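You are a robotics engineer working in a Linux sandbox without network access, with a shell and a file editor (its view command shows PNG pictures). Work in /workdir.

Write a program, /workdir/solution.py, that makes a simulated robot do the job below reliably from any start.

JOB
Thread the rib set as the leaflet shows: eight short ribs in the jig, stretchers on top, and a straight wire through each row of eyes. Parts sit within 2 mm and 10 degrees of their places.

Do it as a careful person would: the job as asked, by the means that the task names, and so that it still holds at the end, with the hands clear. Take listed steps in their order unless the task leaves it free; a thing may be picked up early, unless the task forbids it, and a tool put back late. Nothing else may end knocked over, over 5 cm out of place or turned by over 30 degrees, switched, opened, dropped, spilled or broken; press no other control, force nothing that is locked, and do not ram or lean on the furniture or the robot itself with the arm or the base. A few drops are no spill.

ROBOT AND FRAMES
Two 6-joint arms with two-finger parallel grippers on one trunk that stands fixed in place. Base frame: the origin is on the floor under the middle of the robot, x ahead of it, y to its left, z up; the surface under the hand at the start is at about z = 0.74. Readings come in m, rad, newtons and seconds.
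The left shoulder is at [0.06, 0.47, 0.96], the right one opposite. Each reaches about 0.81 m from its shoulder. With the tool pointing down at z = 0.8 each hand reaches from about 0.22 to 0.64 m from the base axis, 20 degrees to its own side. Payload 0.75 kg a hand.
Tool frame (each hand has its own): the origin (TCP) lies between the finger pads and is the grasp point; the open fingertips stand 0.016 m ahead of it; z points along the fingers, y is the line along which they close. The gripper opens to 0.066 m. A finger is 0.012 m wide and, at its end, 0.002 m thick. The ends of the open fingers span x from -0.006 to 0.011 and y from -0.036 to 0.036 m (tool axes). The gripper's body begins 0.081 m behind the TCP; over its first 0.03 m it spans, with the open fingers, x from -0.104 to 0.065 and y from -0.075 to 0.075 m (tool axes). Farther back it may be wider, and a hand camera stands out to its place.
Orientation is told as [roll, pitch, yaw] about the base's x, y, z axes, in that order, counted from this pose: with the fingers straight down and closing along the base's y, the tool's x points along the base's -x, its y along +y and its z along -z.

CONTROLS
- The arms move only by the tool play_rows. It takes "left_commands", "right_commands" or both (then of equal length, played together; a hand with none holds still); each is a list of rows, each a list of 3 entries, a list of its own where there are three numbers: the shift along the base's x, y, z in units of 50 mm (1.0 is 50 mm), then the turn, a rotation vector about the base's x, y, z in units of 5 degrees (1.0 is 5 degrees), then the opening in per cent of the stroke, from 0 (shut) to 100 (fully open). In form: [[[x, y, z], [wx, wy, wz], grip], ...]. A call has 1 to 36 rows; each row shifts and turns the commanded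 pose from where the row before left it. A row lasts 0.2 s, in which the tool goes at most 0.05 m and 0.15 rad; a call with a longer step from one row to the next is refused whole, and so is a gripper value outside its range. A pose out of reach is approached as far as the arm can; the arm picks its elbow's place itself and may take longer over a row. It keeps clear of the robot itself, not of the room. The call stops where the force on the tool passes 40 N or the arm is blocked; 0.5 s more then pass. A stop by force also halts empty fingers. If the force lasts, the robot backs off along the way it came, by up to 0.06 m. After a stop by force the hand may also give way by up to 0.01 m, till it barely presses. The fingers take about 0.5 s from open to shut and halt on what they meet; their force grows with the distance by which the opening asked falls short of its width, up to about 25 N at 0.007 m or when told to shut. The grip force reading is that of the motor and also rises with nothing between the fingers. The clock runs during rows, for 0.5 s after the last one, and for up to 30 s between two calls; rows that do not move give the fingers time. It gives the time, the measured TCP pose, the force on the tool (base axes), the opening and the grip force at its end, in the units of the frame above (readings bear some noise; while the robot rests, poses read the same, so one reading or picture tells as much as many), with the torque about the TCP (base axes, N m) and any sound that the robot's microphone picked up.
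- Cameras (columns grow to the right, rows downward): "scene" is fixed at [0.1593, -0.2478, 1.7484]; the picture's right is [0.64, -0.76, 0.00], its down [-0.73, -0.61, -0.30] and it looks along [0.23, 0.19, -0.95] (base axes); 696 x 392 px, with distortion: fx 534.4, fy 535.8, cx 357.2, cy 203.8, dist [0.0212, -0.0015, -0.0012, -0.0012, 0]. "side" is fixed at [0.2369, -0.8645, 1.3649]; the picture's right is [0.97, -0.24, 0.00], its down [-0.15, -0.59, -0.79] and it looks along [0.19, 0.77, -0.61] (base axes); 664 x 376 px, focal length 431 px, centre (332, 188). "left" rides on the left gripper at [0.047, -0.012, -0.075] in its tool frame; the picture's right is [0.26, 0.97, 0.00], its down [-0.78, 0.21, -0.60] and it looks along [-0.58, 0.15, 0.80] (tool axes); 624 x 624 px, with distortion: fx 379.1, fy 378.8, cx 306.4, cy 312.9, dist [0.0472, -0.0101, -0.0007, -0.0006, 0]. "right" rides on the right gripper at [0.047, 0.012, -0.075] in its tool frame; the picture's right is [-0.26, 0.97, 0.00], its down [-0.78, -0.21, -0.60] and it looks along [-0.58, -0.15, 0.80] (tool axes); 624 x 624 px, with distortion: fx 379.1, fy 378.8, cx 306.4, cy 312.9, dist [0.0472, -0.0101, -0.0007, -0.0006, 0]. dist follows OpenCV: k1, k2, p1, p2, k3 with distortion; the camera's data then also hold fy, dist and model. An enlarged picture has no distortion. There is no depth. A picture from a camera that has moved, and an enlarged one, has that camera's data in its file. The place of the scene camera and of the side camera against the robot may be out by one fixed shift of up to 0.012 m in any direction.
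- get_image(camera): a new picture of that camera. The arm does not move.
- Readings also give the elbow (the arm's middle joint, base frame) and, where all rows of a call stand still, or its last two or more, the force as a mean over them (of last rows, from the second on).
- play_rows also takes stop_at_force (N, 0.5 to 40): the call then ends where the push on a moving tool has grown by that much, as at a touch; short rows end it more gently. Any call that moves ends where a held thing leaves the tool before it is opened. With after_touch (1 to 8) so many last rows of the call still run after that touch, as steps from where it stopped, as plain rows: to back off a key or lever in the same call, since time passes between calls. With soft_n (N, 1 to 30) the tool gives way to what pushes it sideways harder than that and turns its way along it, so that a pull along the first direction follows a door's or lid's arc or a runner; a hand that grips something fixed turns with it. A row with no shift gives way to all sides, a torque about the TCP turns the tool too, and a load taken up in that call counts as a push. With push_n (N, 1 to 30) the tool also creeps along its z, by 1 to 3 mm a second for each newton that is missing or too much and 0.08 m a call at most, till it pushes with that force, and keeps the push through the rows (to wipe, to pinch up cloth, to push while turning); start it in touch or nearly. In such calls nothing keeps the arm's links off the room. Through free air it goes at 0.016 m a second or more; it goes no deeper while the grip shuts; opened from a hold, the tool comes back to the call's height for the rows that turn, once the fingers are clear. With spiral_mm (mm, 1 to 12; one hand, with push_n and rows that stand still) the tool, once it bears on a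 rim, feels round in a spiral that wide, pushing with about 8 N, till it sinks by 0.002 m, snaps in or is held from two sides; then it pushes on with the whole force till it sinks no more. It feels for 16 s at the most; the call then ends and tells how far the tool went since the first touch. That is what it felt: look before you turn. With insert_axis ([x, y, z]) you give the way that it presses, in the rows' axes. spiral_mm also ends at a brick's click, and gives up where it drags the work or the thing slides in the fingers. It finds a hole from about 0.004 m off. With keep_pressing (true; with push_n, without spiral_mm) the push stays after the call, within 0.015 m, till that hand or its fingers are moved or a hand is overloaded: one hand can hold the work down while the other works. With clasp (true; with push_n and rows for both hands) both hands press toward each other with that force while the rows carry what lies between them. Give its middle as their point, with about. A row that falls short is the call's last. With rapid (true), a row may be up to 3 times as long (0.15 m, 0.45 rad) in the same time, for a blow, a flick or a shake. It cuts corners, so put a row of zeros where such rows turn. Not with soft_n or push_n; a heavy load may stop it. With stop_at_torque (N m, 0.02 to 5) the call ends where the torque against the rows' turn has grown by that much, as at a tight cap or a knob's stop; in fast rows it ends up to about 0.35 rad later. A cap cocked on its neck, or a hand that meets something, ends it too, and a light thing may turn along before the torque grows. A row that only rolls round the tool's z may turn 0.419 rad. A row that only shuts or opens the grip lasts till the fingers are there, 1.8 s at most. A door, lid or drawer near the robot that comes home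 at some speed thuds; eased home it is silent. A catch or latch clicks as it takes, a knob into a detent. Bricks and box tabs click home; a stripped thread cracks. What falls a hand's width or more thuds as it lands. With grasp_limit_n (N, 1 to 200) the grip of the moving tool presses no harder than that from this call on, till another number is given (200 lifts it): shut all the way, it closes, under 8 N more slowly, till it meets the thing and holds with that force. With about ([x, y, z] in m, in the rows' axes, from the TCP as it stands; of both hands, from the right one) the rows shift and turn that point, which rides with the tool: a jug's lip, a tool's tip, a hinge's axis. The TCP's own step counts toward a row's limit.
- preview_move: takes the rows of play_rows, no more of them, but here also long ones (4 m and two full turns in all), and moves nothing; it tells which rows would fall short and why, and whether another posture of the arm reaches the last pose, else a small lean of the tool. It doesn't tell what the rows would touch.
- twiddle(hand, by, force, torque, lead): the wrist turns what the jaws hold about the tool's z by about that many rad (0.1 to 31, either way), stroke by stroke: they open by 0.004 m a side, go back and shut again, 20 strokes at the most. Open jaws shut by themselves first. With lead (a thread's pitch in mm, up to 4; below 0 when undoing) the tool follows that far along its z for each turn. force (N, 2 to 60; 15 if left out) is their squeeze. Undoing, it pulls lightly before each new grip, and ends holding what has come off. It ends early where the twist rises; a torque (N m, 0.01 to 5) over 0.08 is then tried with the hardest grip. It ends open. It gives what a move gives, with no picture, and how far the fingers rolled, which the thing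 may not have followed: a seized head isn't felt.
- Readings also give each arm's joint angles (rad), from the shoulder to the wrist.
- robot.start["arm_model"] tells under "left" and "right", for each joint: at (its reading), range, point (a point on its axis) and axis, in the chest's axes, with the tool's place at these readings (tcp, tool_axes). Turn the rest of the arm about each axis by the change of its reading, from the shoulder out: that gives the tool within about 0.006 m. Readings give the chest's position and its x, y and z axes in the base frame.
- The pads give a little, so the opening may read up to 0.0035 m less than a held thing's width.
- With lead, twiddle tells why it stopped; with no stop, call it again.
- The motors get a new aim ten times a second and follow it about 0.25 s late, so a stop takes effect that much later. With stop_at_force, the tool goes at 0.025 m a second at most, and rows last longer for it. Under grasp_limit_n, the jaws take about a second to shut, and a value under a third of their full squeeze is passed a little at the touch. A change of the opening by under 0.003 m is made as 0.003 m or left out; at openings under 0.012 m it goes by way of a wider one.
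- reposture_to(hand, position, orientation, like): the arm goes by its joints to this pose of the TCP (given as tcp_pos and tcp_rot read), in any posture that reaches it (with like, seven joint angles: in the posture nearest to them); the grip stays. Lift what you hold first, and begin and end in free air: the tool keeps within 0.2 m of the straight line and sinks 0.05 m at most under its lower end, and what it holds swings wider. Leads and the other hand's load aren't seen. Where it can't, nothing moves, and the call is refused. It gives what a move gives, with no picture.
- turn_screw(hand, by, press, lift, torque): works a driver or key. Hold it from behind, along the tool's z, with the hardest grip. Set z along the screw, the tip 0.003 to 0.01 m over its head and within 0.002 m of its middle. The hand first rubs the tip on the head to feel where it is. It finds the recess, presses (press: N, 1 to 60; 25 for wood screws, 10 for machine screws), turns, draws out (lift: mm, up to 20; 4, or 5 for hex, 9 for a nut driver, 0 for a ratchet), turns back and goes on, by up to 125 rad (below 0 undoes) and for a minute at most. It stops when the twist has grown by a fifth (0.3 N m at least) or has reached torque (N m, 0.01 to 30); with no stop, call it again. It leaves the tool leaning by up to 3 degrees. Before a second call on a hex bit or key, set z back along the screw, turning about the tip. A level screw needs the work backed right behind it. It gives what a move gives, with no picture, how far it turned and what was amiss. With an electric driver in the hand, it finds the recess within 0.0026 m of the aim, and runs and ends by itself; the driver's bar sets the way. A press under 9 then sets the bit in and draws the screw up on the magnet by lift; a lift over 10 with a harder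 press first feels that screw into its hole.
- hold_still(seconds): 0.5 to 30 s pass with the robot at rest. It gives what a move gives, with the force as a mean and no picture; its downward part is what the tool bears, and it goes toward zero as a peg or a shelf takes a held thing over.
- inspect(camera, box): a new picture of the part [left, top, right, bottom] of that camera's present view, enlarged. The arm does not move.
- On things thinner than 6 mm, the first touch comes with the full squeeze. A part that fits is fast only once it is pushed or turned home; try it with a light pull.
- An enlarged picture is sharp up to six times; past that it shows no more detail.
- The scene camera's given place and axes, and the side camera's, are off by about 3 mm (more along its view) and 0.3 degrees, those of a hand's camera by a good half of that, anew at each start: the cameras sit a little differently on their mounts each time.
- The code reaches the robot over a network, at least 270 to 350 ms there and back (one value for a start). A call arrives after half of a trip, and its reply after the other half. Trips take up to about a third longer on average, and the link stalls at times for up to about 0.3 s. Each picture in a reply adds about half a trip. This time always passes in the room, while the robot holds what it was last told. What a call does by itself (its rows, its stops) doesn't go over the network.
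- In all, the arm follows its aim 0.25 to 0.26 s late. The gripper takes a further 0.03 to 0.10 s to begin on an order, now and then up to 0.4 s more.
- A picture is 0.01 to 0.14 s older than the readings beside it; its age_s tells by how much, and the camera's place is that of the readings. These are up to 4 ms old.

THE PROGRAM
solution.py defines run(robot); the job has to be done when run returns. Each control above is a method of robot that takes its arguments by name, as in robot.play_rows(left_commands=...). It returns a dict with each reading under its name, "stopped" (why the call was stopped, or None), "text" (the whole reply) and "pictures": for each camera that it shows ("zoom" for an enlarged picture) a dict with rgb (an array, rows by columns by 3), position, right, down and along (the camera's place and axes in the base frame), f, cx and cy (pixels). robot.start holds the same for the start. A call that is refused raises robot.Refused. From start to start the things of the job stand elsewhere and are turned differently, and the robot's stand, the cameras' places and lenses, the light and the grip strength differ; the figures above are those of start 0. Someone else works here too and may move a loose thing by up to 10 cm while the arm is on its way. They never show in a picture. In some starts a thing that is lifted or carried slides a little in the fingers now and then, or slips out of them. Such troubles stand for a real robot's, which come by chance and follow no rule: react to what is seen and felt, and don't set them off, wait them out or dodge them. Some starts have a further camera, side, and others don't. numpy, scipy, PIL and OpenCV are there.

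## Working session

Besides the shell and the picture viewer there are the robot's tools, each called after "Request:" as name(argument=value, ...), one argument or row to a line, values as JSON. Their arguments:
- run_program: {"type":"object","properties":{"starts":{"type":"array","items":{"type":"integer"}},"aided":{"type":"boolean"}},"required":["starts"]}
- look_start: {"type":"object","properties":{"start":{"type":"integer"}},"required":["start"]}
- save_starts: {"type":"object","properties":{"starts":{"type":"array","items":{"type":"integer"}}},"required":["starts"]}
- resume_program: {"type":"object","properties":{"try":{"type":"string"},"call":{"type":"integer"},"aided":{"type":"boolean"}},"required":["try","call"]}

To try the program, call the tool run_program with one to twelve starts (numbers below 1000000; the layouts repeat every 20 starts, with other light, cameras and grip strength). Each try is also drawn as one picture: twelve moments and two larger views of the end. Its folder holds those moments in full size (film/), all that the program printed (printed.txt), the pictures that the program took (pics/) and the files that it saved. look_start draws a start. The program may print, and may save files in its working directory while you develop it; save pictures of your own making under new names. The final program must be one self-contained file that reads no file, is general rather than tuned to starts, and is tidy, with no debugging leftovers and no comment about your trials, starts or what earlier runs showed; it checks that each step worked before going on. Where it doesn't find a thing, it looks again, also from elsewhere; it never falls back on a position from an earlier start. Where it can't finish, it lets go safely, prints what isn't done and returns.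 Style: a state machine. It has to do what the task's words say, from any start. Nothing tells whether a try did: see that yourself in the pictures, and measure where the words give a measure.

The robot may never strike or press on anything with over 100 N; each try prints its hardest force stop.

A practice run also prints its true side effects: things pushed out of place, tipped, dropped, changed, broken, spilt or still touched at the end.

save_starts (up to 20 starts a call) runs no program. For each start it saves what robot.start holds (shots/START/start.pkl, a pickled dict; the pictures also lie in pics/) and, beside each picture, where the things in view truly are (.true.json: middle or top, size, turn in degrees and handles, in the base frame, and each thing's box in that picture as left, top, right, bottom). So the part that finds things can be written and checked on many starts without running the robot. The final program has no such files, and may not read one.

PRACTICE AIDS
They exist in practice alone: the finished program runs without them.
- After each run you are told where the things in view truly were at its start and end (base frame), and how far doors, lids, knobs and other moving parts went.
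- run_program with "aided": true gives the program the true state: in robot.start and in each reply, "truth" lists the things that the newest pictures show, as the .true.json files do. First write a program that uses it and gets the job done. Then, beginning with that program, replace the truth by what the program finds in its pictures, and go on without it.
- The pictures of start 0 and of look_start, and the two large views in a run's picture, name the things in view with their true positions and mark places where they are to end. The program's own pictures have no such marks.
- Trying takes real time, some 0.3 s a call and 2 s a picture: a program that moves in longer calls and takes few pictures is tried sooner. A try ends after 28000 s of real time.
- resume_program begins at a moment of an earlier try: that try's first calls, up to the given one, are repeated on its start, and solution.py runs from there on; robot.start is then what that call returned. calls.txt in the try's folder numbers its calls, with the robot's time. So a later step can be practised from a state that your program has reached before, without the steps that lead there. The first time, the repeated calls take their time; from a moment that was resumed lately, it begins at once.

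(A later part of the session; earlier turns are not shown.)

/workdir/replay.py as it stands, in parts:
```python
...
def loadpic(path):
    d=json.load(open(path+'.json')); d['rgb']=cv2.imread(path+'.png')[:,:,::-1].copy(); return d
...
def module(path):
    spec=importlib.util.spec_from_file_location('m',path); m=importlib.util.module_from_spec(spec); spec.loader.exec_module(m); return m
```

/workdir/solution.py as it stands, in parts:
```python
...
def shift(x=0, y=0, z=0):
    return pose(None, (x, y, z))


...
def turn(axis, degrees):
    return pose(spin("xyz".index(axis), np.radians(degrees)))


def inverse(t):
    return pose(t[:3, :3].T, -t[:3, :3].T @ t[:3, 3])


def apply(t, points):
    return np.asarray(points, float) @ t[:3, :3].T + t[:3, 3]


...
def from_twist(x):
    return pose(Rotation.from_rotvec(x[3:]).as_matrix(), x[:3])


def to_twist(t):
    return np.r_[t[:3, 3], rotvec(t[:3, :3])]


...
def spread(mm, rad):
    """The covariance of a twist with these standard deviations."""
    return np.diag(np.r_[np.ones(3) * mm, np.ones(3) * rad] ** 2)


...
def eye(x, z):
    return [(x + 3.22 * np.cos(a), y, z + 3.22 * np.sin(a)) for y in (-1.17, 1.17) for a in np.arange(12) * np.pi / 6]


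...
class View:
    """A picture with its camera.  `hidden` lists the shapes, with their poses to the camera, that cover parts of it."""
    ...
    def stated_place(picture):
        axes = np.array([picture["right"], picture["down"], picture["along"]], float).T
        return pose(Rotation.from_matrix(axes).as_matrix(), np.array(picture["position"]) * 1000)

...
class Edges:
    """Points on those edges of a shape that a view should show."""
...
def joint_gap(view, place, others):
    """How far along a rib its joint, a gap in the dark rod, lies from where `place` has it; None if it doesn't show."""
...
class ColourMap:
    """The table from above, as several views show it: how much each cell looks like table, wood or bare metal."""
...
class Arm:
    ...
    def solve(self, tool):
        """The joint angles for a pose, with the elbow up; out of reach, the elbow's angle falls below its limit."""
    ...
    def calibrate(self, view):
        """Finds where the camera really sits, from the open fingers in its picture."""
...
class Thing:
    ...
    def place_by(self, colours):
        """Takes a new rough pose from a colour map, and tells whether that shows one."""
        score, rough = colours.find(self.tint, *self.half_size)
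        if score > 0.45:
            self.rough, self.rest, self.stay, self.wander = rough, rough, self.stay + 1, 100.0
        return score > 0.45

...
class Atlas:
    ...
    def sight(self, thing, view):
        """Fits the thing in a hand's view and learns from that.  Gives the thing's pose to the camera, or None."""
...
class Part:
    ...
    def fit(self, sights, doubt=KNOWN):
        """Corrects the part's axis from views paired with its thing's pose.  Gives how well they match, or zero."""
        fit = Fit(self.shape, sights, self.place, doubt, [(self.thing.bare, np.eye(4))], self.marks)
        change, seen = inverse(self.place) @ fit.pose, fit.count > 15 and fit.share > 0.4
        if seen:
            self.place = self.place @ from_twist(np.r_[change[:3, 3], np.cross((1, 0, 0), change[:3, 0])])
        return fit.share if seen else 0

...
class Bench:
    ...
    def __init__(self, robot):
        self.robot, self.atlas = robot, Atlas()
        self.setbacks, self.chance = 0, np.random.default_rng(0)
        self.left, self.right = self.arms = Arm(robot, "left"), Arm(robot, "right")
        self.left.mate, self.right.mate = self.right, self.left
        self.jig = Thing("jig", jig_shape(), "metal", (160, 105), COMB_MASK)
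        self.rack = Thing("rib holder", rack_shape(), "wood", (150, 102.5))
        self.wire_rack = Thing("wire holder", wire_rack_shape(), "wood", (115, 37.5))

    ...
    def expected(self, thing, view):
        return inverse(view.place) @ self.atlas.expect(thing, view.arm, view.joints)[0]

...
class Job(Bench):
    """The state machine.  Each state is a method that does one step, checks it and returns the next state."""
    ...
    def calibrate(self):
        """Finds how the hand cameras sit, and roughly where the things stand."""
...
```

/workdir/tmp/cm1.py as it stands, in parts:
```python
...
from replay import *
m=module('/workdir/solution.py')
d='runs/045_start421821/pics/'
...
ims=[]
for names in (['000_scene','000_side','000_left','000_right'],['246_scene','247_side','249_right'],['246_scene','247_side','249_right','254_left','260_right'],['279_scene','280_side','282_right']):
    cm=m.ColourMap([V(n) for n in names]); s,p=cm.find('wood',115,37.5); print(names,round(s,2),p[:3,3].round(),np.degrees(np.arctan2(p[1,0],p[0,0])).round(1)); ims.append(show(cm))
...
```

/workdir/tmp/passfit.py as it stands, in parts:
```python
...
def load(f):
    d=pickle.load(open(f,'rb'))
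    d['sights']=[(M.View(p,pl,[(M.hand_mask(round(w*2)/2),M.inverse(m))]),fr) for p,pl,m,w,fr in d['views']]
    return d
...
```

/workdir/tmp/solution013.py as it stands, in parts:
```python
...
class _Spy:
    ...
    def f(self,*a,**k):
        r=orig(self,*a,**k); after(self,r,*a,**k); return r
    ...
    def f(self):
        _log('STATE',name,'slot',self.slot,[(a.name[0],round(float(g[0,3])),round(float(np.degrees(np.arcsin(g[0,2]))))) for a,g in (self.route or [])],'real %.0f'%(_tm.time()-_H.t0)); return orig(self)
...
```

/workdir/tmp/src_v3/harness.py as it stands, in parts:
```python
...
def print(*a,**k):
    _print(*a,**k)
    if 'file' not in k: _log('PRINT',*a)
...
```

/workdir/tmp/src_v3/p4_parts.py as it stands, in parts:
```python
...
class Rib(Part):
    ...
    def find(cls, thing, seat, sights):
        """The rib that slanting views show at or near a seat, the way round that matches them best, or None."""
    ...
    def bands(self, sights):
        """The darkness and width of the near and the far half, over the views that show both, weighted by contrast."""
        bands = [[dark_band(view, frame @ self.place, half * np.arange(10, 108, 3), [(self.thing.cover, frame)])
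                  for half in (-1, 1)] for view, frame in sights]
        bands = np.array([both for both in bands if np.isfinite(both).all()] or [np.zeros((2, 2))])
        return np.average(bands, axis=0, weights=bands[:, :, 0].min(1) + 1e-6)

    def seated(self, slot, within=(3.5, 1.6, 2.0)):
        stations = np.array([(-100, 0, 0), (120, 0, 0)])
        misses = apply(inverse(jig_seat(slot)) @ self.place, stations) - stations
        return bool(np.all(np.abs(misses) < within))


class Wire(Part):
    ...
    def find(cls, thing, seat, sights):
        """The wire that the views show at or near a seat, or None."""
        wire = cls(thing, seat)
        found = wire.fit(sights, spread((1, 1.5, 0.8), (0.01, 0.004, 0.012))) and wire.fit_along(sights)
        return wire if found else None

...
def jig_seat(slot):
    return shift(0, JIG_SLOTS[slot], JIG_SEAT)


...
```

View /workdir/tmp/cm.png

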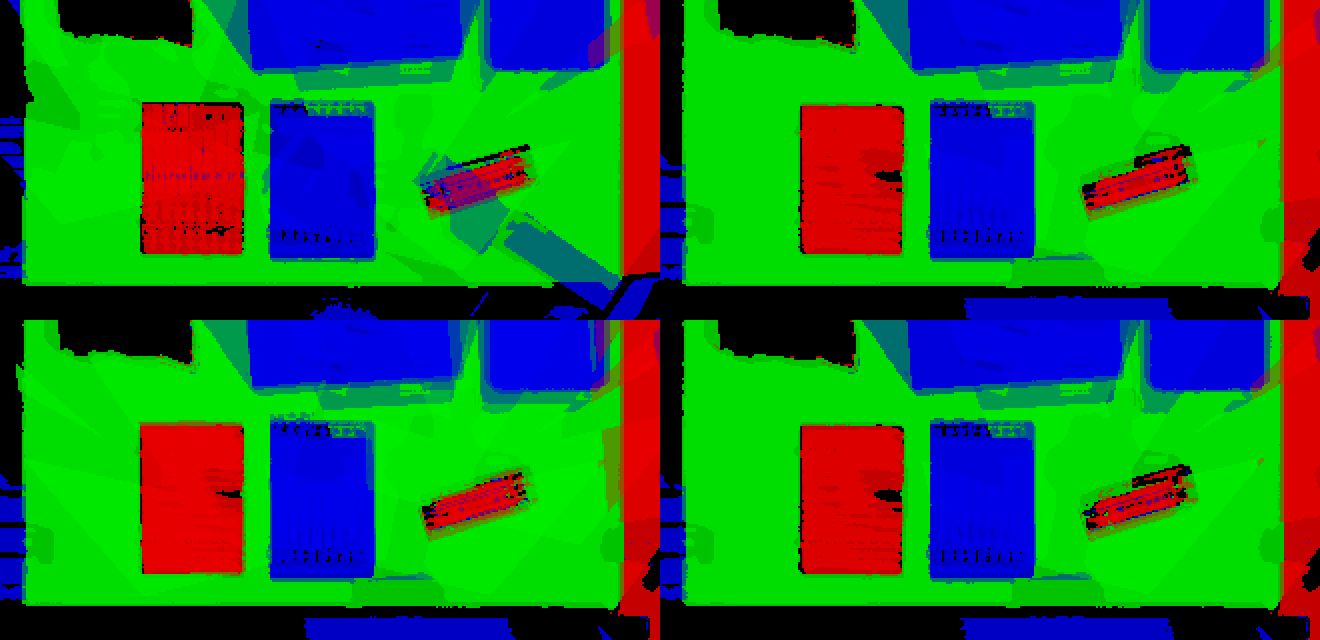

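View /workdir/tmp/cm2.png

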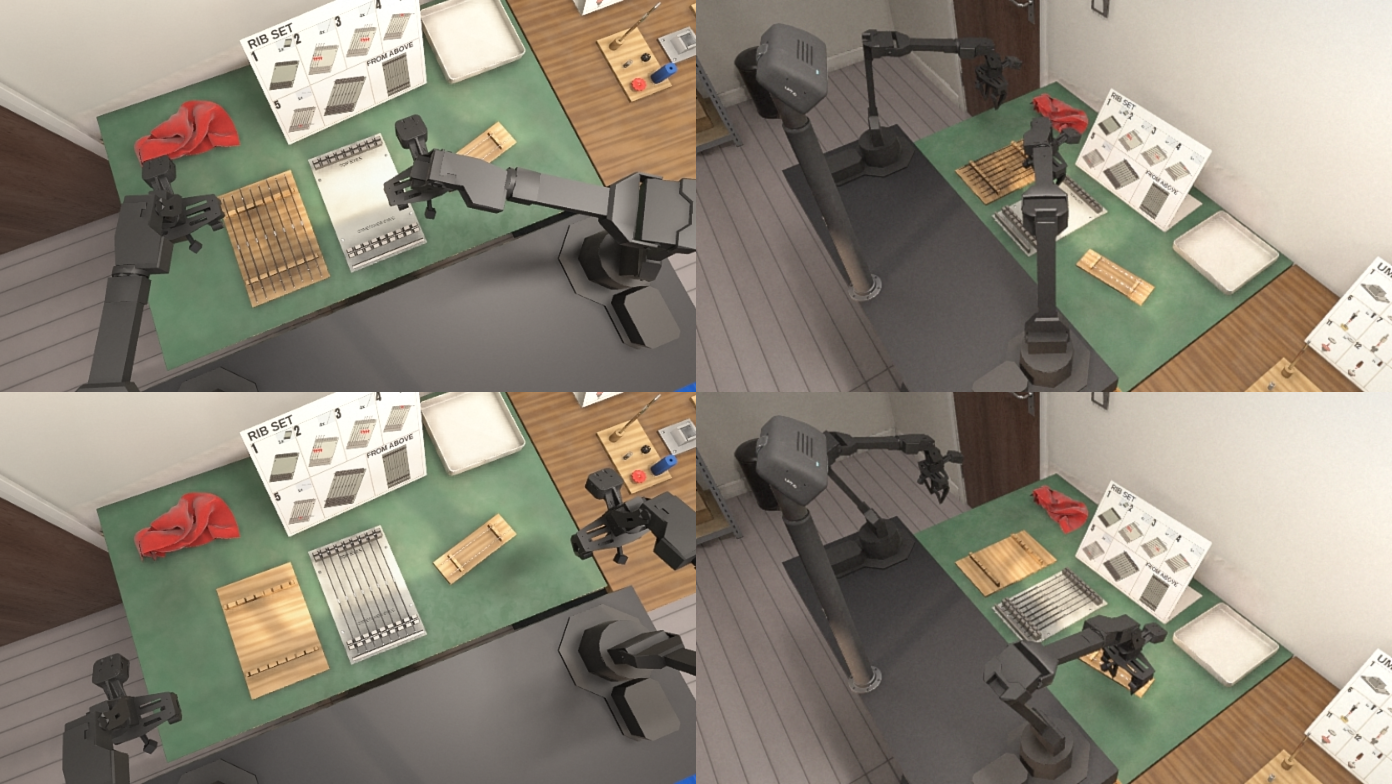

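```bash
cd /workdir && sed -n 175,258p src/p3_arm.py; sed -n '/^def wire_rack_shape/,/^def finger_solids/p' src/p1_shapes.py; cat runs/045_start421821/pics/251_right.json
```

```text
            fault = reply["stopped"] or ("out of reach" if "out of reach" in reply["text"] else "")
            if self.load and (self.width < self.load.least_width or "left the tool" in fault):
                self.load, fault = None, f"the {self.load.name} has slipped out"
            if fault:
                self.rebase(2)
                raise Trouble(f"the {self.name} arm has stopped: {fault}")

    def drive(self, rows, free):
        """Plays the rows.  Only a move in free air teaches the servo model."""
        self.play(rows)
        if free:
            self.servo.learn(self.terms(self.joints, self.ways), self.joints - self.solve(self.aim), self.ways != 0)

    def move(self, *goals, pace=36.0, free=True):
        """Goes straight through the goals at `pace` mm a row."""
        legs = [line(start, goal) for start, goal in zip((self.tool, *goals), goals)]
        self.drive([row for leg in legs for row in self.rows_along(leg, pace)], free)

    def travel(self, goal, opening=None):
        """Rises clear of the table's things, sets the opening, crosses to above the goal and comes down on it."""
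        arc = self.arc(goal)
        self.timed(arc, 36)
        rows = self.rows_along(line(self.tool, arc[0]), 30) if arc[0][2, 3] > self.tool[2, 3] + 2 else []
        self.opening = self.opening if opening is None else opening
        if arc[-1][2, 3] > goal[2, 3] + 5:
            rows += self.rows_along(arc, 36) + self.rows_along(line(arc[-1], goal), 24)
        else:
            rows += self.rows_along(arc[:-1] + [goal], 36)
        self.drive(rows, True)

    def miss(self, goal):
        error = to_twist(inverse(goal) @ self.tool)
        return np.linalg.norm(error[:3]), np.linalg.norm(error[3:])

    def settle(self, goal, mm=1.3, rad=0.007):
        for _ in range(4):
            if np.all(np.less(self.miss(goal), (mm, rad))):
                break
            self.move(goal, pace=8)

    def grip(self, opening):
        self.opening = opening
        self.play([[[0, 0, 0], [0, 0, 0], self.percent()]])

    def let_go(self):
        self.load = None
        self.grip(14)
        self.squeeze = FULL_SQUEEZE
        self.move(shift(z=15) @ self.tool, pace=10)

    def set_down(self):
        """Lowers the load to just over the things on the table, and lets go."""
        height = apply(self.tool, self.load.ends())[:, 2].min() - TABLE
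        self.move(shift(z=min(35 - height, 0)) @ self.tool, pace=10, free=False)
        self.let_go()

    def view(self, picture=None):
        picture = picture or self.robot.get_image(camera=self.name)["pictures"][self.name]
        camera = inverse(self.mount)
        view = View(picture, self.tool @ self.mount, [(hand_mask(round(self.width * 2) / 2), camera)])
        view.arm, view.joints = self, self.joints
        return view

    def sees(self, tool, points):
        """Which of the points lie well within the camera's view, and between or above the open fingers."""
        points = apply(inverse(tool @ self.mount), points)
        rays = points @ self.mount[:3, :3].T
        aside = self.mount[1, 3] + rays[:, 1] / np.maximum(rays[:, 2], 1e-3) * (FINGER_END - self.mount[2, 3])
        free = (np.abs(aside) < (0 if self.load else 29)) | (rays[:, 0] > -0.3 * rays[:, 2])
        return free & (np.abs(points[:, :2]).max(1) < 0.74 * points[:, 2])

    def calibrate(self, view):
        """Finds where the camera really sits, from the open fingers in its picture."""
        view.hidden, camera = [], inverse(self.mount)
        fit = Fit(Shape(finger_solids(self.width, FINGER) + knuckle_solids(self.width)), [(view, camera)], np.eye(4),
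                  carry(self.mount, spread((1.2, 1.2, 2.5), 0.003)))
        self.calibrated = fit.share > 0.7
        if self.calibrated:
            self.mount = inverse(camera @ fit.pose)
        return self.calibrated


# ------------------------------------------------------------------------------------------------------- the atlas

def wire_rack_shape():
    solids = [(block(-115, 115, -37.5, 37.5, 0, 7.6), WOOD)]
    for x in (-70, 70):
        solids.append((block(x - 4, x + 4, -28, 28, 7.6, 17.2), WOOD))
        solids += [(block(x - 4, x + 4, a, b, 17.2, 19.7, 1.3, (0, 0, 1.1, 1.1)), WOOD)
                   for a, b in teeth(WIRE_SLOTS, 1, 28)]
    return Shape(solids + [(block(-WIRE_END, WIRE_END, y - 1, y + 1, 17.2, 18.8), MASK) for y in WIRE_SLOTS])


def finger_solids(width, stuff, margin=0.0):
{"position": [0.5246, -0.3203, 0.9725], "right": [0.838, -0.3267, -0.437], "down": [-0.1834, -0.923, 0.3381], "along": [-0.5138, -0.2032, -0.8334], "f": 379.1, "cx": 306.4, "cy": 312.9, "fy": 378.8, "dist": [0.0472, -0.0101, -0.0007, -0.0006, 0], "model": "radial", "age_s": 0.102}
```

Request:
save_starts(
  starts=[421821,542932,575235,498528],
)

```text
shots/421821: start.pkl, pics/000_scene.true.json, pics/000_right.true.json, pics/000_left.true.json, pics/000_side.true.json
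shots/542932: start.pkl, pics/000_scene.true.json, pics/000_right.true.json, pics/000_left.true.json, pics/000_side.true.json
shots/575235: start.pkl, pics/000_scene.true.json, pics/000_right.true.json, pics/000_left.true.json, pics/000_side.true.json
shots/498528: start.pkl, pics/000_scene.true.json, pics/000_right.true.json, pics/000_left.true.json, pics/000_side.true.json
```

```bash
cd /workdir && cat > tmp/offl.py <<'E'
"""Rebuild arms and views of a final-build try from its pictures alone."""
import sys; sys.path.insert(0,'/workdir')
from replay import *
class R:
    class Refused(Exception): pass
def setup(m,run):
    n=run.split('start')[1]; r=R(); r.start=pickle.load(open(f'/workdir/shots/{n}/start.pkl','rb'))
    job=m.Job(r); stated={}
    for arm in job.arms: stated[arm.name]=m.inverse(arm.tool)@m.View.stated_place(r.start['pictures'][arm.name])
    job.calibrate()
    def view(key,width=66.):
        name={'L':'left','R':'right'}[key[-1]]; arm=getattr(job,name)
        pic=loadpic(f'/workdir/runs/{run}/pics/{key[:-1]}_{name}')
        arm.tool=m.View.stated_place(pic)@m.inverse(stated[name]); arm.joints=arm.solve(arm.tool); arm.width=width
        return arm.view(pic)
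    return job,view
E
cat > tmp/cm2.py <<'E'
from offl import *
m=module(sys.argv[1] if len(sys.argv)>1 else '/workdir/solution.py')
run='045_start421821'; job,view=setup(m,run)
for t in json.load(open('/workdir/shots/421821/pics/000_side.true.json')): 
    if 'wire holder' in str(t): print(t)
d=f'/workdir/runs/{run}/pics/'
job.jig.rest
for k in ('005L','010R','038L','043R','068L','072R','230R','234L','237R'):
    print(k, job.atlas.sight(job.jig,view(k)) is not None,end=' ')
print()
F=m.Fit
class Spy(F):
    def __init__(s,*a,**k):
        super().__init__(*a,**k); print('    fit',s.count,round(s.share,2),round(s.weakest,2),m.to_twist(s.pose)[:3].round(1),np.degrees(m.to_twist(s.pose)[3:]).round(1)); last.append(s)
m.Fit=Spy
fixed=[m.View(loadpic(d+n)) for n in ('246_scene','247_side')]
ims=[]
def draw(v,fit,frame,k):
    im=v.rgb[:,:,::-1].copy()
    for pose,c in ((np.eye(4),(255,0,0)),(fit.pose,(0,0,255))):
        e=m.Edges(v,job.wire_rack.shape,frame@pose,[])
        for p in e.pixels: cv2.circle(im,tuple(np.rint(p).astype(int)),1,c,-1)
    cv2.putText(im,k,(8,26),0,.8,(0,255,255),2); ims.append(im)
for high,k in (('249R','251R'),('254L','257R'),('260R','262R'),('265L','268R'),(None,'277R'),('282R','284R')):
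    if high=='282R': fixed=[m.View(loadpic(d+n)) for n in ('279_scene','280_side')]
    if high: fixed.append(view(high)); job.wire_rack.place_by(m.ColourMap(fixed))
    p=job.wire_rack.rough; print(k,p[:3,3].round(),np.degrees(np.arctan2(p[1,0],p[0,0])).round(1))
    v=view(k); last=[]; frame=job.expected(job.wire_rack,v); print('  ->',job.atlas.sight(job.wire_rack,v) is not None)
    draw(v,max(last,key=lambda f:f.share),frame,k)
cv2.imwrite('/workdir/tmp/cm.png',np.vstack([np.hstack(ims[:3]),np.hstack(ims[3:])]))
E
cd tmp && python3 cm2.py
```

```text
005L True 010R True 038L True 043R True 068L True 072R True 230R True 234L True 237R True 
251R [ 402. -320.  740.] -67.5
    fit 248 0.77 0.32 [17.1 11.   1.8] [ 0.1  1.5 -5.7]
    fit 248 0.77 0.32 [17.1 11.   1.8] [ 0.1  1.5 -5.7]
    fit 248 0.77 0.32 [17.1 11.   1.8] [ 0.1  1.5 -5.7]
    fit 248 0.77 0.32 [17.1 11.   1.8] [ 0.1  1.5 -5.7]
  -> False
257R [ 402. -320.  740.] -67.5
    fit 228 0.69 0.25 [18.2  7.5 -1.7] [-0.1  0.5 -5.9]
    fit 228 0.69 0.25 [18.2  7.5 -1.7] [-0.1  0.5 -5.9]
    fit 228 0.69 0.25 [18.2  7.5 -1.7] [-0.1  0.5 -5.9]
    fit 228 0.69 0.25 [18.2  7.5 -1.7] [-0.1  0.5 -5.9]
  -> False
262R [ 398. -316.  740.] -70.0
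    fit 238 0.78 0.27 [21.8 17.1  1.7] [ 0.8  1.7 -3.7]
    fit 238 0.77 0.25 [21.8 17.1  1.7] [ 0.8  1.7 -3.7]
    fit 238 0.77 0.25 [21.8 17.1  1.7] [ 0.7  1.7 -3.7]
    fit 238 0.78 0.27 [21.8 17.1  1.7] [ 0.8  1.7 -3.7]
  -> False
268R [ 398. -316.  740.] -70.0
    fit 193 0.69 0.26 [21.6  9.1 -2.3] [-0.7  0.2 -3.9]
    fit 193 0.69 0.25 [21.6  9.1 -2.3] [-0.7  0.2 -3.9]
    fit 193 0.69 0.25 [21.6  9.1 -2.3] [-0.7  0.3 -3.9]
    fit 193 0.69 0.25 [21.6  9.1 -2.3] [-0.7  0.3 -3.8]
  -> False
277R [ 398. -316.  740.] -70.0
    fit 231 0.71 0.22 [23.9  9.3 -2.8] [-0.3  0.1 -3.8]
    fit 231 0.71 0.22 [23.9  9.3 -2.8] [-0.3  0.1 -3.8]
    fit 231 0.71 0.22 [23.9  9.3 -2.8] [-0.3  0.1 -3.8]
    fit 231 0.71 0.22 [23.9  9.3 -2.8] [-0.3  0.1 -3.8]
  -> False
284R [ 406. -320.  740.] -67.5
    fit 245 0.79 0.36 [15.7 10.   1. ] [ 0.8  1.8 -6.2]
    fit 245 0.79 0.36 [15.7 10.   1. ] [ 0.8  1.8 -6.2]
    fit 245 0.79 0.36 [15.7 10.   1. ] [ 0.8  1.8 -6.2]
    fit 245 0.79 0.36 [15.7 10.   1. ] [ 0.8  1.8 -6.2]
  -> False
```

View /workdir/tmp/cm.png

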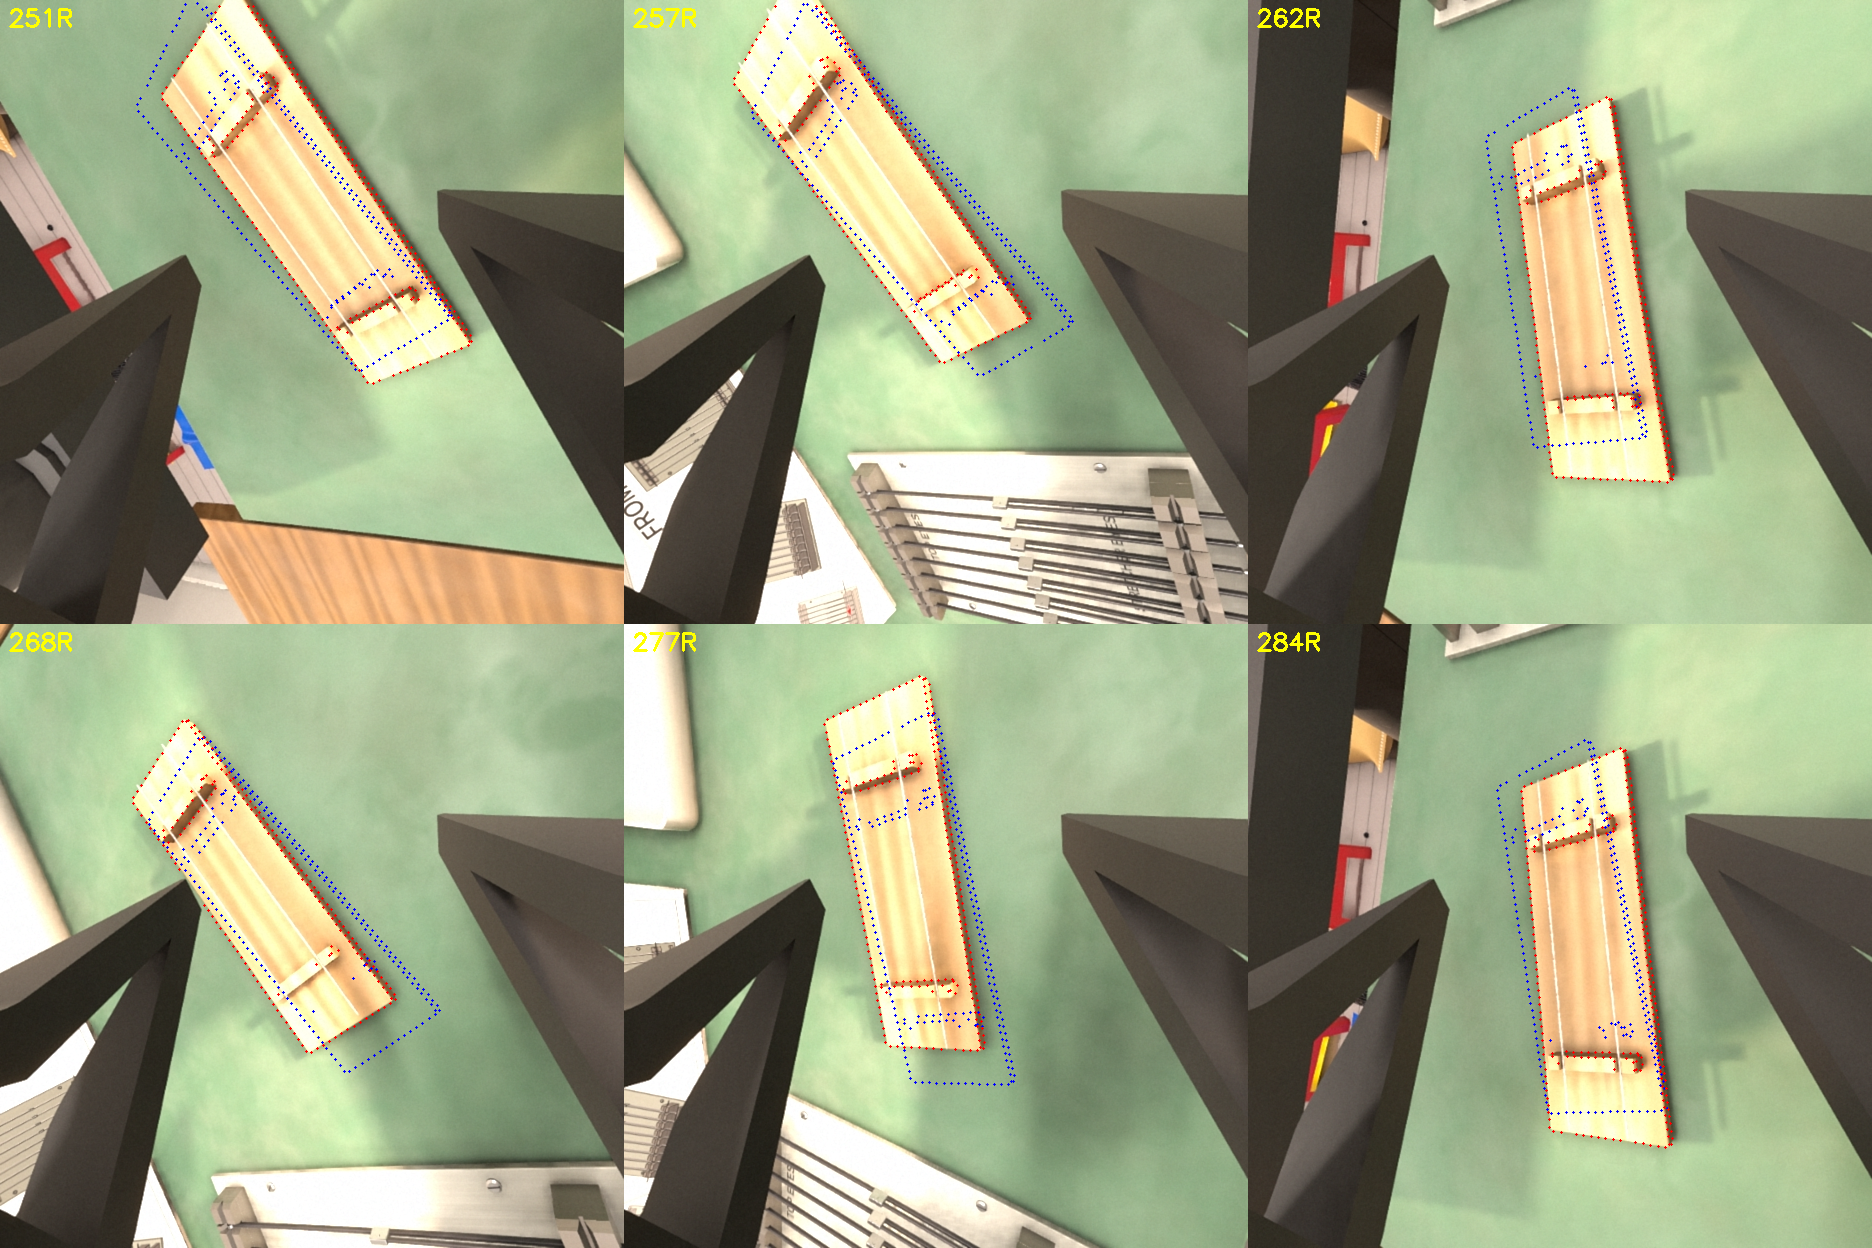

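```bash
cd /workdir && sed -n 1,86p src/p4_parts.py; cat > tmp/rb1.py <<'E'
from offl import *
m=module(sys.argv[1] if len(sys.argv)>1 else '/workdir/solution.py')
np.set_printoptions(suppress=True,linewidth=170)
for run,warm,cases in (('045_start421821','005L 010R 038L 043R 068L 072R 095L 099R',[('230R','234L',7),('237R','240L',7)]),
                       ('046_start542932','004L 009R 043L 048R 071L 075R 134R 137L',[('227R','231L',6),('233L','236R',6),('350L','353R',None),('355R','359L',None)])):
    job,view=setup(m,run)
    for k in warm.split(): job.atlas.sight(job.jig,view(k))
    for a,b,slot in cases:
        sights=[]
        for k in (a,b):
            v=view(k); f=job.atlas.sight(job.jig,v)
            if f is None: print(k,'jig not seen')
            else: sights.append((v,f))
        print(run,a,b)
        for s in range(8):
            seat=m.jig_seat(s); rib=m.Rib.find(job.jig,seat,sights)
            ok=rib is not None and rib.seated(s)
            if ok and s!=slot: continue
            if rib:
                st=np.array([(-100,0,0),(120,0,0)]); print('  slot',s,ok,(m.apply(m.inverse(seat)@rib.place,st)-st).round(1).ravel())
            else: print('  slot',s,'none')
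            for way in (0,180):
                r=m.Rib(job.jig,seat@m.turn('z',way)); match=r.fit(sights,m.spread((1,1.2,2),(0.06,0.015,0.008)))
                print('     way',way,round(float(match),2),np.round(r.bands(sights),2).ravel())
E
cd tmp && python3 rb1.py
```

```text
# -------------------------------------------------------------------------------------------------------- the parts

class Part:
    """A rib or a wire.  It lies at `place` in the frame of `thing`, or a hand holds it at `in_tool`."""

    KNOWN = spread((1, 0.5, 0.5), (0.06, 0.003, 0.003))      # the doubt of a place that has been seen before

    def __init__(self, thing, place):
        self.thing, self.place, self.in_tool, self.mishaps = thing, place, None, 0

    @classmethod
    def grip(cls, x, lean):
        """The tool's pose on a part, with the camera toward the part's -x and the wrist leaning that way."""
        return shift(x) @ turn("y", -lean) @ DOWN @ shift(-PAD_MIDDLE, 0, cls.depth - FINGER_END)

    def ends(self):
        return apply(self.in_tool, [(-self.half_length, 0, 0), (self.half_length, 0, 0)])

    def hold(self):
        """Where along the part the pads hold it."""
        return apply(inverse(self.in_tool), (PAD_MIDDLE, 0, FINGER_END - self.depth))[0]

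    def pinch(self, in_tool):
        """Takes the part, which lay at this pose between the open fingers, to where closing them brings it."""
        self.in_tool = in_tool
        along, at = in_tool[:3, 0] * (1, 0, 1), apply(in_tool, (self.hold(), 0, 0)) * (1, 0, 1)
        along /= np.linalg.norm(along)
        self.in_tool = pose(np.c_[along, (0, 1, 0), np.cross(along, (0, 1, 0))], at - self.hold() * along)

    def fit(self, sights, doubt=KNOWN):
        """Corrects the part's axis from views paired with its thing's pose.  Gives how well they match, or zero."""
        fit = Fit(self.shape, sights, self.place, doubt, [(self.thing.bare, np.eye(4))], self.marks)
        change, seen = inverse(self.place) @ fit.pose, fit.count > 15 and fit.share > 0.4
        if seen:
            self.place = self.place @ from_twist(np.r_[change[:3, 3], np.cross((1, 0, 0), change[:3, 0])])
        return fit.share if seen else 0

    def fit_along(self, sights):
        """Corrects the place along the part, and tells whether the views show enough for that."""
        offsets = [self.offset(view, frame @ self.place, [(self.thing.cover, frame)]) for view, frame in sights]
        offsets = [offset for offset in offsets if offset is not None]
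        if offsets and abs(np.mean(offsets)) > self.coarseness:
            self.place = self.place @ shift(np.mean(offsets))
        return bool(offsets)


class Rib(Part):
    name, shape, mask, marks, offset = "rib", RIB, RIB_MASK, Edges, staticmethod(joint_gap)
    half_length, depth, least_width, squeeze, most_skew = -RIB_TIP, 6.0, 0.6, FULL_SQUEEZE, 0.012
    coarseness, play = 1.8, spread((1, 0.3, 2), (0.04, 0.02, 0.01))     # along it in a picture, and between the pads

    @classmethod
    def laying_grip(cls, lean):
        """Takes rod and stretcher together, which keeps the rib upright and its near end in the camera's view."""
        return cls.grip(-70 + 0.25 * lean, lean)

    @classmethod
    def find(cls, thing, seat, sights):
        """The rib that slanting views show at or near a seat, the way round that matches them best, or None."""
        options = []
        for way in (0, 180):
            rib = cls(thing, seat @ turn("z", way))
            match = rib.fit(sights, spread((1, 1.2, 2), (0.06, 0.015, 0.008)))
            (dark, wide), (far_dark, far_wide) = rib.bands(sights)
            if match and min(dark, far_dark) > 0.15 and wide > far_wide - 1:
                options.append((match + 0.05 * (wide - far_wide), rib))     # the stretcher widens the near half
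        _, rib = max(options, key=lambda option: option[0], default=(0, None))
        if rib:
            rib.fit_along(sights)
        return rib

    def bands(self, sights):
        """The darkness and width of the near and the far half, over the views that show both, weighted by contrast."""
        bands = [[dark_band(view, frame @ self.place, half * np.arange(10, 108, 3), [(self.thing.cover, frame)])
                  for half in (-1, 1)] for view, frame in sights]
        bands = np.array([both for both in bands if np.isfinite(both).all()] or [np.zeros((2, 2))])
        return np.average(bands, axis=0, weights=bands[:, :, 0].min(1) + 1e-6)

    def seated(self, slot, within=(3.5, 1.6, 2.0)):
        stations = np.array([(-100, 0, 0), (120, 0, 0)])
        misses = apply(inverse(jig_seat(slot)) @ self.place, stations) - stations
        return bool(np.all(np.abs(misses) < within))


045_start421821 230R 234L
  slot 7 True [-0.   0.5 -0.1 -0.   0.5 -0.1]
     way 0 0.89 [0.44 4.47 0.41 2.69]
     way 180 0.69 [0.4  2.73 0.45 4.3 ]
045_start421821 237R 240L
  slot 7 True [ 0.   0.5 -0.1  0.   0.5 -0.1]
     way 0 0.88 [0.43 4.4  0.39 2.61]
     way 180 0.7 [0.39 2.72 0.43 4.25]
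046_start542932 227R 231L
  slot 6 True [-0.   0.6 -0.1 -0.   0.6  0.1]
     way 0 0.87 [0.61 6.   0.69 2.88]
     way 180 0.54 [0.7  2.9  0.61 6.  ]
  slot 7 none
     way 0 0.0 [0.02 2.4  0.02 2.1 ]
     way 180 0.0 [0.02 2.1  0.02 2.4 ]
046_start542932 233L 236R
  slot 6 True [ 0.   0.5 -0.1  0.   0.6  0. ]
     way 0 0.88 [0.6  6.07 0.7  2.9 ]
     way 180 0.57 [0.7  2.91 0.6  6.02]
  slot 7 none
     way 0 0.0 [0.02 2.17 0.02 1.67]
     way 180 0.0 [0.02 1.67 0.02 2.17]
046_start542932 350L 353R
046_start542932 355R 359L
```

```bash
cd /workdir && cat > tmp/rb2.py <<'E'
from offl import *
m=module(sys.argv[1] if len(sys.argv)>1 else '/workdir/solution.py')
np.set_printoptions(suppress=True,linewidth=170)
rng=np.random.default_rng(0)
for run,warm,cases in (('045_start421821','005L 010R 038L 043R 068L 072R 095L 099R',[('230R','234L',8),('237R','240L',8)]),
                       ('046_start542932','004L 009R 043L 048R 071L 075R 134R 137L',[('227R','231L',7),('233L','236R',7),('350L','353R',8),('355R','359L',8)])):
    job,view=setup(m,run)
    for k in warm.split(): job.atlas.sight(job.jig,view(k))
    for a,b,n in cases:
        sights=[]
        for k in (a,b):
            v=view(k); f=job.atlas.sight(job.jig,v); sights.append((v,f))
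        print(run,a,b)
        for s in range(n):
            seat=m.jig_seat(s); rib=m.Rib(job.jig,seat); rib.fit(sights,m.spread((1,1.2,2),(0.06,0.015,0.008)))
            o=[[m.joint_gap(v,f@rib.place@m.shift(0,*rng.normal(size=2)*.15),[(job.jig.cover,f)]) for _ in range(8)] for v,f in sights]
            print('  ',s,[sorted({None if x is None else round(x) for x in r},key=str) for r in o])
E
cd tmp && python3 rb2.py
```

```text
045_start421821 230R 234L
   0 [[None], [0, 1]]
   1 [[None], [0]]
   2 [[0], [0]]
   3 [[0], [0]]
   4 [[1], [1]]
   5 [[1], [0]]
   6 [[0], [0, None]]
   7 [[0], [None]]
045_start421821 237R 240L
   0 [[None], [0]]
   1 [[0], [0]]
   2 [[0], [0]]
   3 [[0], [0]]
   4 [[0], [1]]
   5 [[0], [1]]
   6 [[0], [1]]
   7 [[0], [None]]
046_start542932 227R 231L
   0 [[None], [0, 1]]
   1 [[None], [0]]
   2 [[0], [0]]
   3 [[0], [0]]
   4 [[0], [0]]
   5 [[0], [0]]
   6 [[0], [0]]
046_start542932 233L 236R
   0 [[0], [None]]
   1 [[0, 1], [0]]
   2 [[0], [0]]
   3 [[0], [0]]
   4 [[0], [0]]
   5 [[0], [0]]
   6 [[0], [0]]
046_start542932 350L 353R
   0 [[0], [None]]
   1 [[0], [None]]
   2 [[0], [0]]
   3 [[0], [0]]
   4 [[0], [0]]
   5 [[0], [0]]
   6 [[0], [0]]
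   7 [[None], [0]]
046_start542932 355R 359L
   0 [[None], [0, 1]]
   1 [[None], [1]]
   2 [[0], [0]]
   3 [[-1, 0], [0]]
   4 [[0], [0]]
   5 [[0], [0]]
   6 [[-1], [0]]
   7 [[-1, 0], [None]]
```

```bash
cd /workdir && nproc && cat > tmp/rb3.py <<'E'
from offl import *
from multiprocessing import Pool
m=module(sys.argv[1] if len(sys.argv)>1 else '/workdir/solution.py')
np.set_printoptions(suppress=True,linewidth=170)
cases=[('045_start421821','005L 010R 038L 043R 068L 072R 095L 099R','230R','234L',[7]),
       ('046_start542932','004L 009R 043L 048R 071L 075R 134R 137L','227R','231L',[6]),
       ('046_start542932','004L 009R 043L 048R 071L 075R 134R 137L','350L','353R',[0,1,2,3]),
       ('046_start542932','004L 009R 043L 048R 071L 075R 134R 137L','350L','353R',[4,5,6,7])]
def work(c):
    run,warm,a,b,slots=c; out=[]; rng=np.random.default_rng(0)
    job,view=setup(m,run)
    for k in warm.split(): job.atlas.sight(job.jig,view(k))
    base=[]
    for k in (a,b):
        v=view(k); base.append((v,job.atlas.sight(job.jig,v)))
    for s in slots:
        for t in range(25):
            sights=[(v,f@m.from_twist(rng.normal(size=6)*np.r_[[.1]*3,[.0005]*3])) for v,f in base]
            seat=m.jig_seat(s); rib=m.Rib.find(job.jig,seat,sights)
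            if rib is None or not rib.seated(s):
                st=np.array([(-100,0,0),(120,0,0)]); out.append(f'{run} {a} slot {s}: '+('none' if rib is None else str((m.apply(m.inverse(seat)@rib.place,st)-st).round(1).ravel())))
                for way in (0,180):
                    r=m.Rib(job.jig,seat@m.turn('z',way)); match=r.fit(sights,m.spread((1,1.2,2),(0.06,0.015,0.008)))
                    out.append(f'     way {way} {match:.2f} {np.round(r.bands(sights),2).ravel()} {(m.apply(m.inverse(seat@m.turn("z",way))@r.place,st)-st).round(1).ravel()}')
    return out
with Pool(4) as p:
    for o in p.map(work,cases): print('\n'.join(o) or 'no failure')
E
cd tmp && time OMP_NUM_THREADS=1 OPENBLAS_NUM_THREADS=1 python3 rb3.py
```

```text
2
no failure
no failure
no failure
no failure
real	0m18.657s
user	0m35.992s
sys	0m0.266s
```

```bash
cd /workdir && cat build.sh && cat src/harness.py && cp -r src tmp/src_v4 && ./build.sh && wc -l solution.py
```

```text
#!/bin/bash
cd /workdir
cat src/p[0-9]_*.py > src/final.py
sed 's/^        self.count, self.share = len(weight), weight.mean()$/&; self.weights, self.found, self.cov = weight, marks, np.linalg.inv(self.info + prior)/' src/final.py > src/main.py
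if [ "$1" = final ]; then cp src/final.py solution.py; else cat src/main.py src/harness.py $1 > solution.py; fi
python3 -m py_compile solution.py


# ===================================================================== DEVELOPMENT HARNESS (not in the final program)
import pickle as _pk, time as _tm, sys as _sys, traceback as _tb
np.set_printoptions(precision=2, suppress=True, linewidth=200)
def heading(t): return np.degrees(np.arctan2(t[1,0],t[0,0]))
class _H:
    calls=[]; n=0; t=0; t0=0; f=None; overlays=True
def _log(*a):
    if _H.f is None: _H.f=open('log.txt','w')
    print('%4d %6.1f'%(_H.n,_H.t),*a,file=_H.f,flush=True)
def _tw(x): return '['+' '.join('%.2f'%v for v in x[:3])+' |'+' '.join('%.1f'%(v*1e3) for v in x[3:])+']'
class _Spy:
    def __init__(s,robot): s._r=robot; s.start=robot.start; s.Refused=robot.Refused
    def __getattr__(s,name):
        fn=getattr(s._r,name)
        def call(**k):
            _H.n+=1
            r=fn(**k); _H.t=r.get('time',_H.t)
            _H.calls.append((name,k,{a:(b if a!='pictures' else {c:{x:y for x,y in p.items() if x!='rgb'} for c,p in b.items()}) for a,b in r.items()}))
            _truth(r)
            if name=='play_rows':
                h='left' if 'left_commands' in k else 'right'; rows=k[h+'_commands']
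                snd=[l for l in r['text'].split('\n') if any(w in l.lower() for w in('sound','heard','thud','click'))]
                _log('  rows',h[0],len(rows),'w %.1f'%(r[h+'_gripper_width']*1e3),'ff',r[h+'_finger_force'],'F',r[h+'_contact_force'],r['stopped'] or '',*snd)
            return r
        return call
def _wrap(cls,name,after):
    orig=getattr(cls,name)
    def f(self,*a,**k):
        r=orig(self,*a,**k); after(self,r,*a,**k); return r
    f.__name__=name; setattr(cls,name,f)
def _tag(self,r,*a,**k): self.n=_H.n; self.fits=[]
_wrap(View,'__init__',_tag)
def _overlay(view):
    im=np.clip(255*(view.rgb/255.)**.7,0,255).astype(np.uint8)
    for j,f in enumerate(view.fits):
        n=0
        for part,frame in f.found:
            w=f.weights[n:n+len(part)];n+=len(part)
            if part.view is view:
                for (u,v),ww in zip(view.project(apply(frame@f.pose,part.points)),w): cv2.circle(im,(int(u*16),int(v*16)),14,((0,255,0) if f.shape and len(f.shape.solids)>8 else (0,200,255)) if ww>.3 else (255,0,0),-1,cv2.LINE_AA,4)
    cv2.imwrite('o%04d_%s.jpg'%(view.n,view.arm.name[0] if view.arm else 's'),im[:,:,::-1],[cv2.IMWRITE_JPEG_QUALITY,88])
def _fit(self,r,shape,sights,guess,cov,others=(),kind=None,seed=0):
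    names={id(v):k for k,v in globals().items() if isinstance(v,Shape)}
    x=to_twist(inverse(guess)@self.pose)
    _log('  fit',names.get(id(shape),len(shape.solids) if shape else 'wire'),'n',self.count,'share %.2f weak %.2f'%(self.share,self.weakest),_tw(x),'sd',_tw(np.sqrt(np.diag(self.cov))) if self.count else '')
    if self.count and _H.overlays:
        for v,_ in sights: v.fits.append(self); _overlay(v)
_wrap(Fit,'__init__',_fit)
_wrap(Arm,'move',lambda s,r,*g,**k:_log('  move',s.name[0],'at',np.round(s.tool[:3,3]),'miss',_tw(to_twist(inverse(g[-1])@s.tool)),'q',s.joints))
_wrap(Arm,'travel',lambda s,r,g,*a,**k:_log('  travel',s.name[0],'at',np.round(s.tool[:3,3]),'miss',_tw(to_twist(inverse(g)@s.tool)),'q',s.joints))
def _we(*a):
    r=_wire_end(*a); _log('  wire_end',a[2],r); return r
_wire_end=wire_end; wire_end=_we
_wrap(Atlas,'sight',lambda s,r,t,v,*a,**k:_log('  sight',t.name,'ok' if r is not None else 'FAILED'))
def _ft(*a):
    r=joint_gap(*a); _log('  gap',r)
    return r
Rib.offset=staticmethod(_ft)
_wrap(Rib,'bands',lambda p,r,s:_log('  bands',r.ravel()))
def _pts(p): return [(-115,0,0),(135,0,0)] if p.name=='rib' else [(-110,0,0),(110,0,0)]
def _load(s,r,arm):
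    p=arm.load; h=s.atlas.hand(s.jig,arm)@p.in_tool
    _log('  load in jig', apply(h,_pts(p)).ravel(),'roll %.1f'%np.degrees(h[2,1]))
_wrap(Bench,'inspect_load',_load)
_wrap(Part,'fit',lambda p,r,*a,**k:_log('  part',p.name,apply(p.place,_pts(p)).ravel(),'roll %.1f'%np.degrees(p.place[2,1])))
_wrap(Rib,'seated',lambda p,r,k,**kw:_log('  DOWN' if kw else '  SEATED',k,r,(apply(inverse(jig_seat(k))@p.place,[(-100,0,0),(120,0,0)])-[(-100,0,0),(120,0,0)]).ravel()))
_wrap(Bench,'make_sure',lambda s,r,a,t,rel:_log('  doubt',a.name[0],t.name,'%.1f'%s.atlas.doubt(t,a,a.solve(t.rest@rel))))
_wrap(Thing,'place_by',lambda t,r,c:_log('  PLACE',t.name,r,None if t.rest is None else (t.rest[:2,3],heading(t.rest))))
_wrap(Job,'watch_wire',lambda s,r,arm:_log('  WATCH',arm.name[0],r,apply(inverse(wire_seat(s.row))@s.part.place,[(-110,0,0),(110,0,0)]).ravel()))
_wrap(Part,'fit_along',lambda w,r,*a:_log('  ALONG',r,apply(w.place,(0,0,0))))
_T={}
def _truth(r):
    for k,x in enumerate(r.get('truth') or []):
        c=np.array(x.get('centre',x.get('top',[0,0,0])))*1e3; L=_T.setdefault(x['name'],[])
        if not any(np.abs(c-o).max()<1.5 for o in L):
            L.append(c); _log('    TRUTH',x['name'],c,x.get('yaw'),np.round(np.array(x.get('size',[0]))*1e3))
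def _state(name):
    orig=getattr(Job,name)
    def f(self):
        _log('STATE',name,'slot',self.slot,[(a.name[0],round(float(g[0,3])),round(float(np.degrees(np.arcsin(g[0,2]))))) for a,g in (self.route or [])],'real %.0f'%(_tm.time()-_H.t0)); return orig(self)
    f.__name__=name; setattr(Job,name,f)
import inspect as _in
for _n,_f in list(vars(Job).items()):
    if _in.isfunction(_f) and list(_in.signature(_f).parameters)==['self'] and _n not in('run','overhang','carry_on'): _state(_n)
_print=print
def print(*a,**k):
    _print(*a,**k)
    if 'file' not in k: _log('PRINT',*a)
def _main(robot): Job(robot).run()
def run(robot):
    _H.t0=_tm.time(); _H.calls=[]; _H.n=0; _H.f=None; _T.clear(); _truth(robot.start)
    try: _main(_Spy(robot))
    except Exception:
        _log(_tb.format_exc()); _print(_tb.format_exc()[-900:])
    _pk.dump(({k:v for k,v in robot.start.items() if k!='pictures'},_H.calls),open('calls.pkl','wb'))
    _print('calls',_H.n,'time',_H.t,'real %.0f'%(_tm.time()-_H.t0))
1726 solution.py
```

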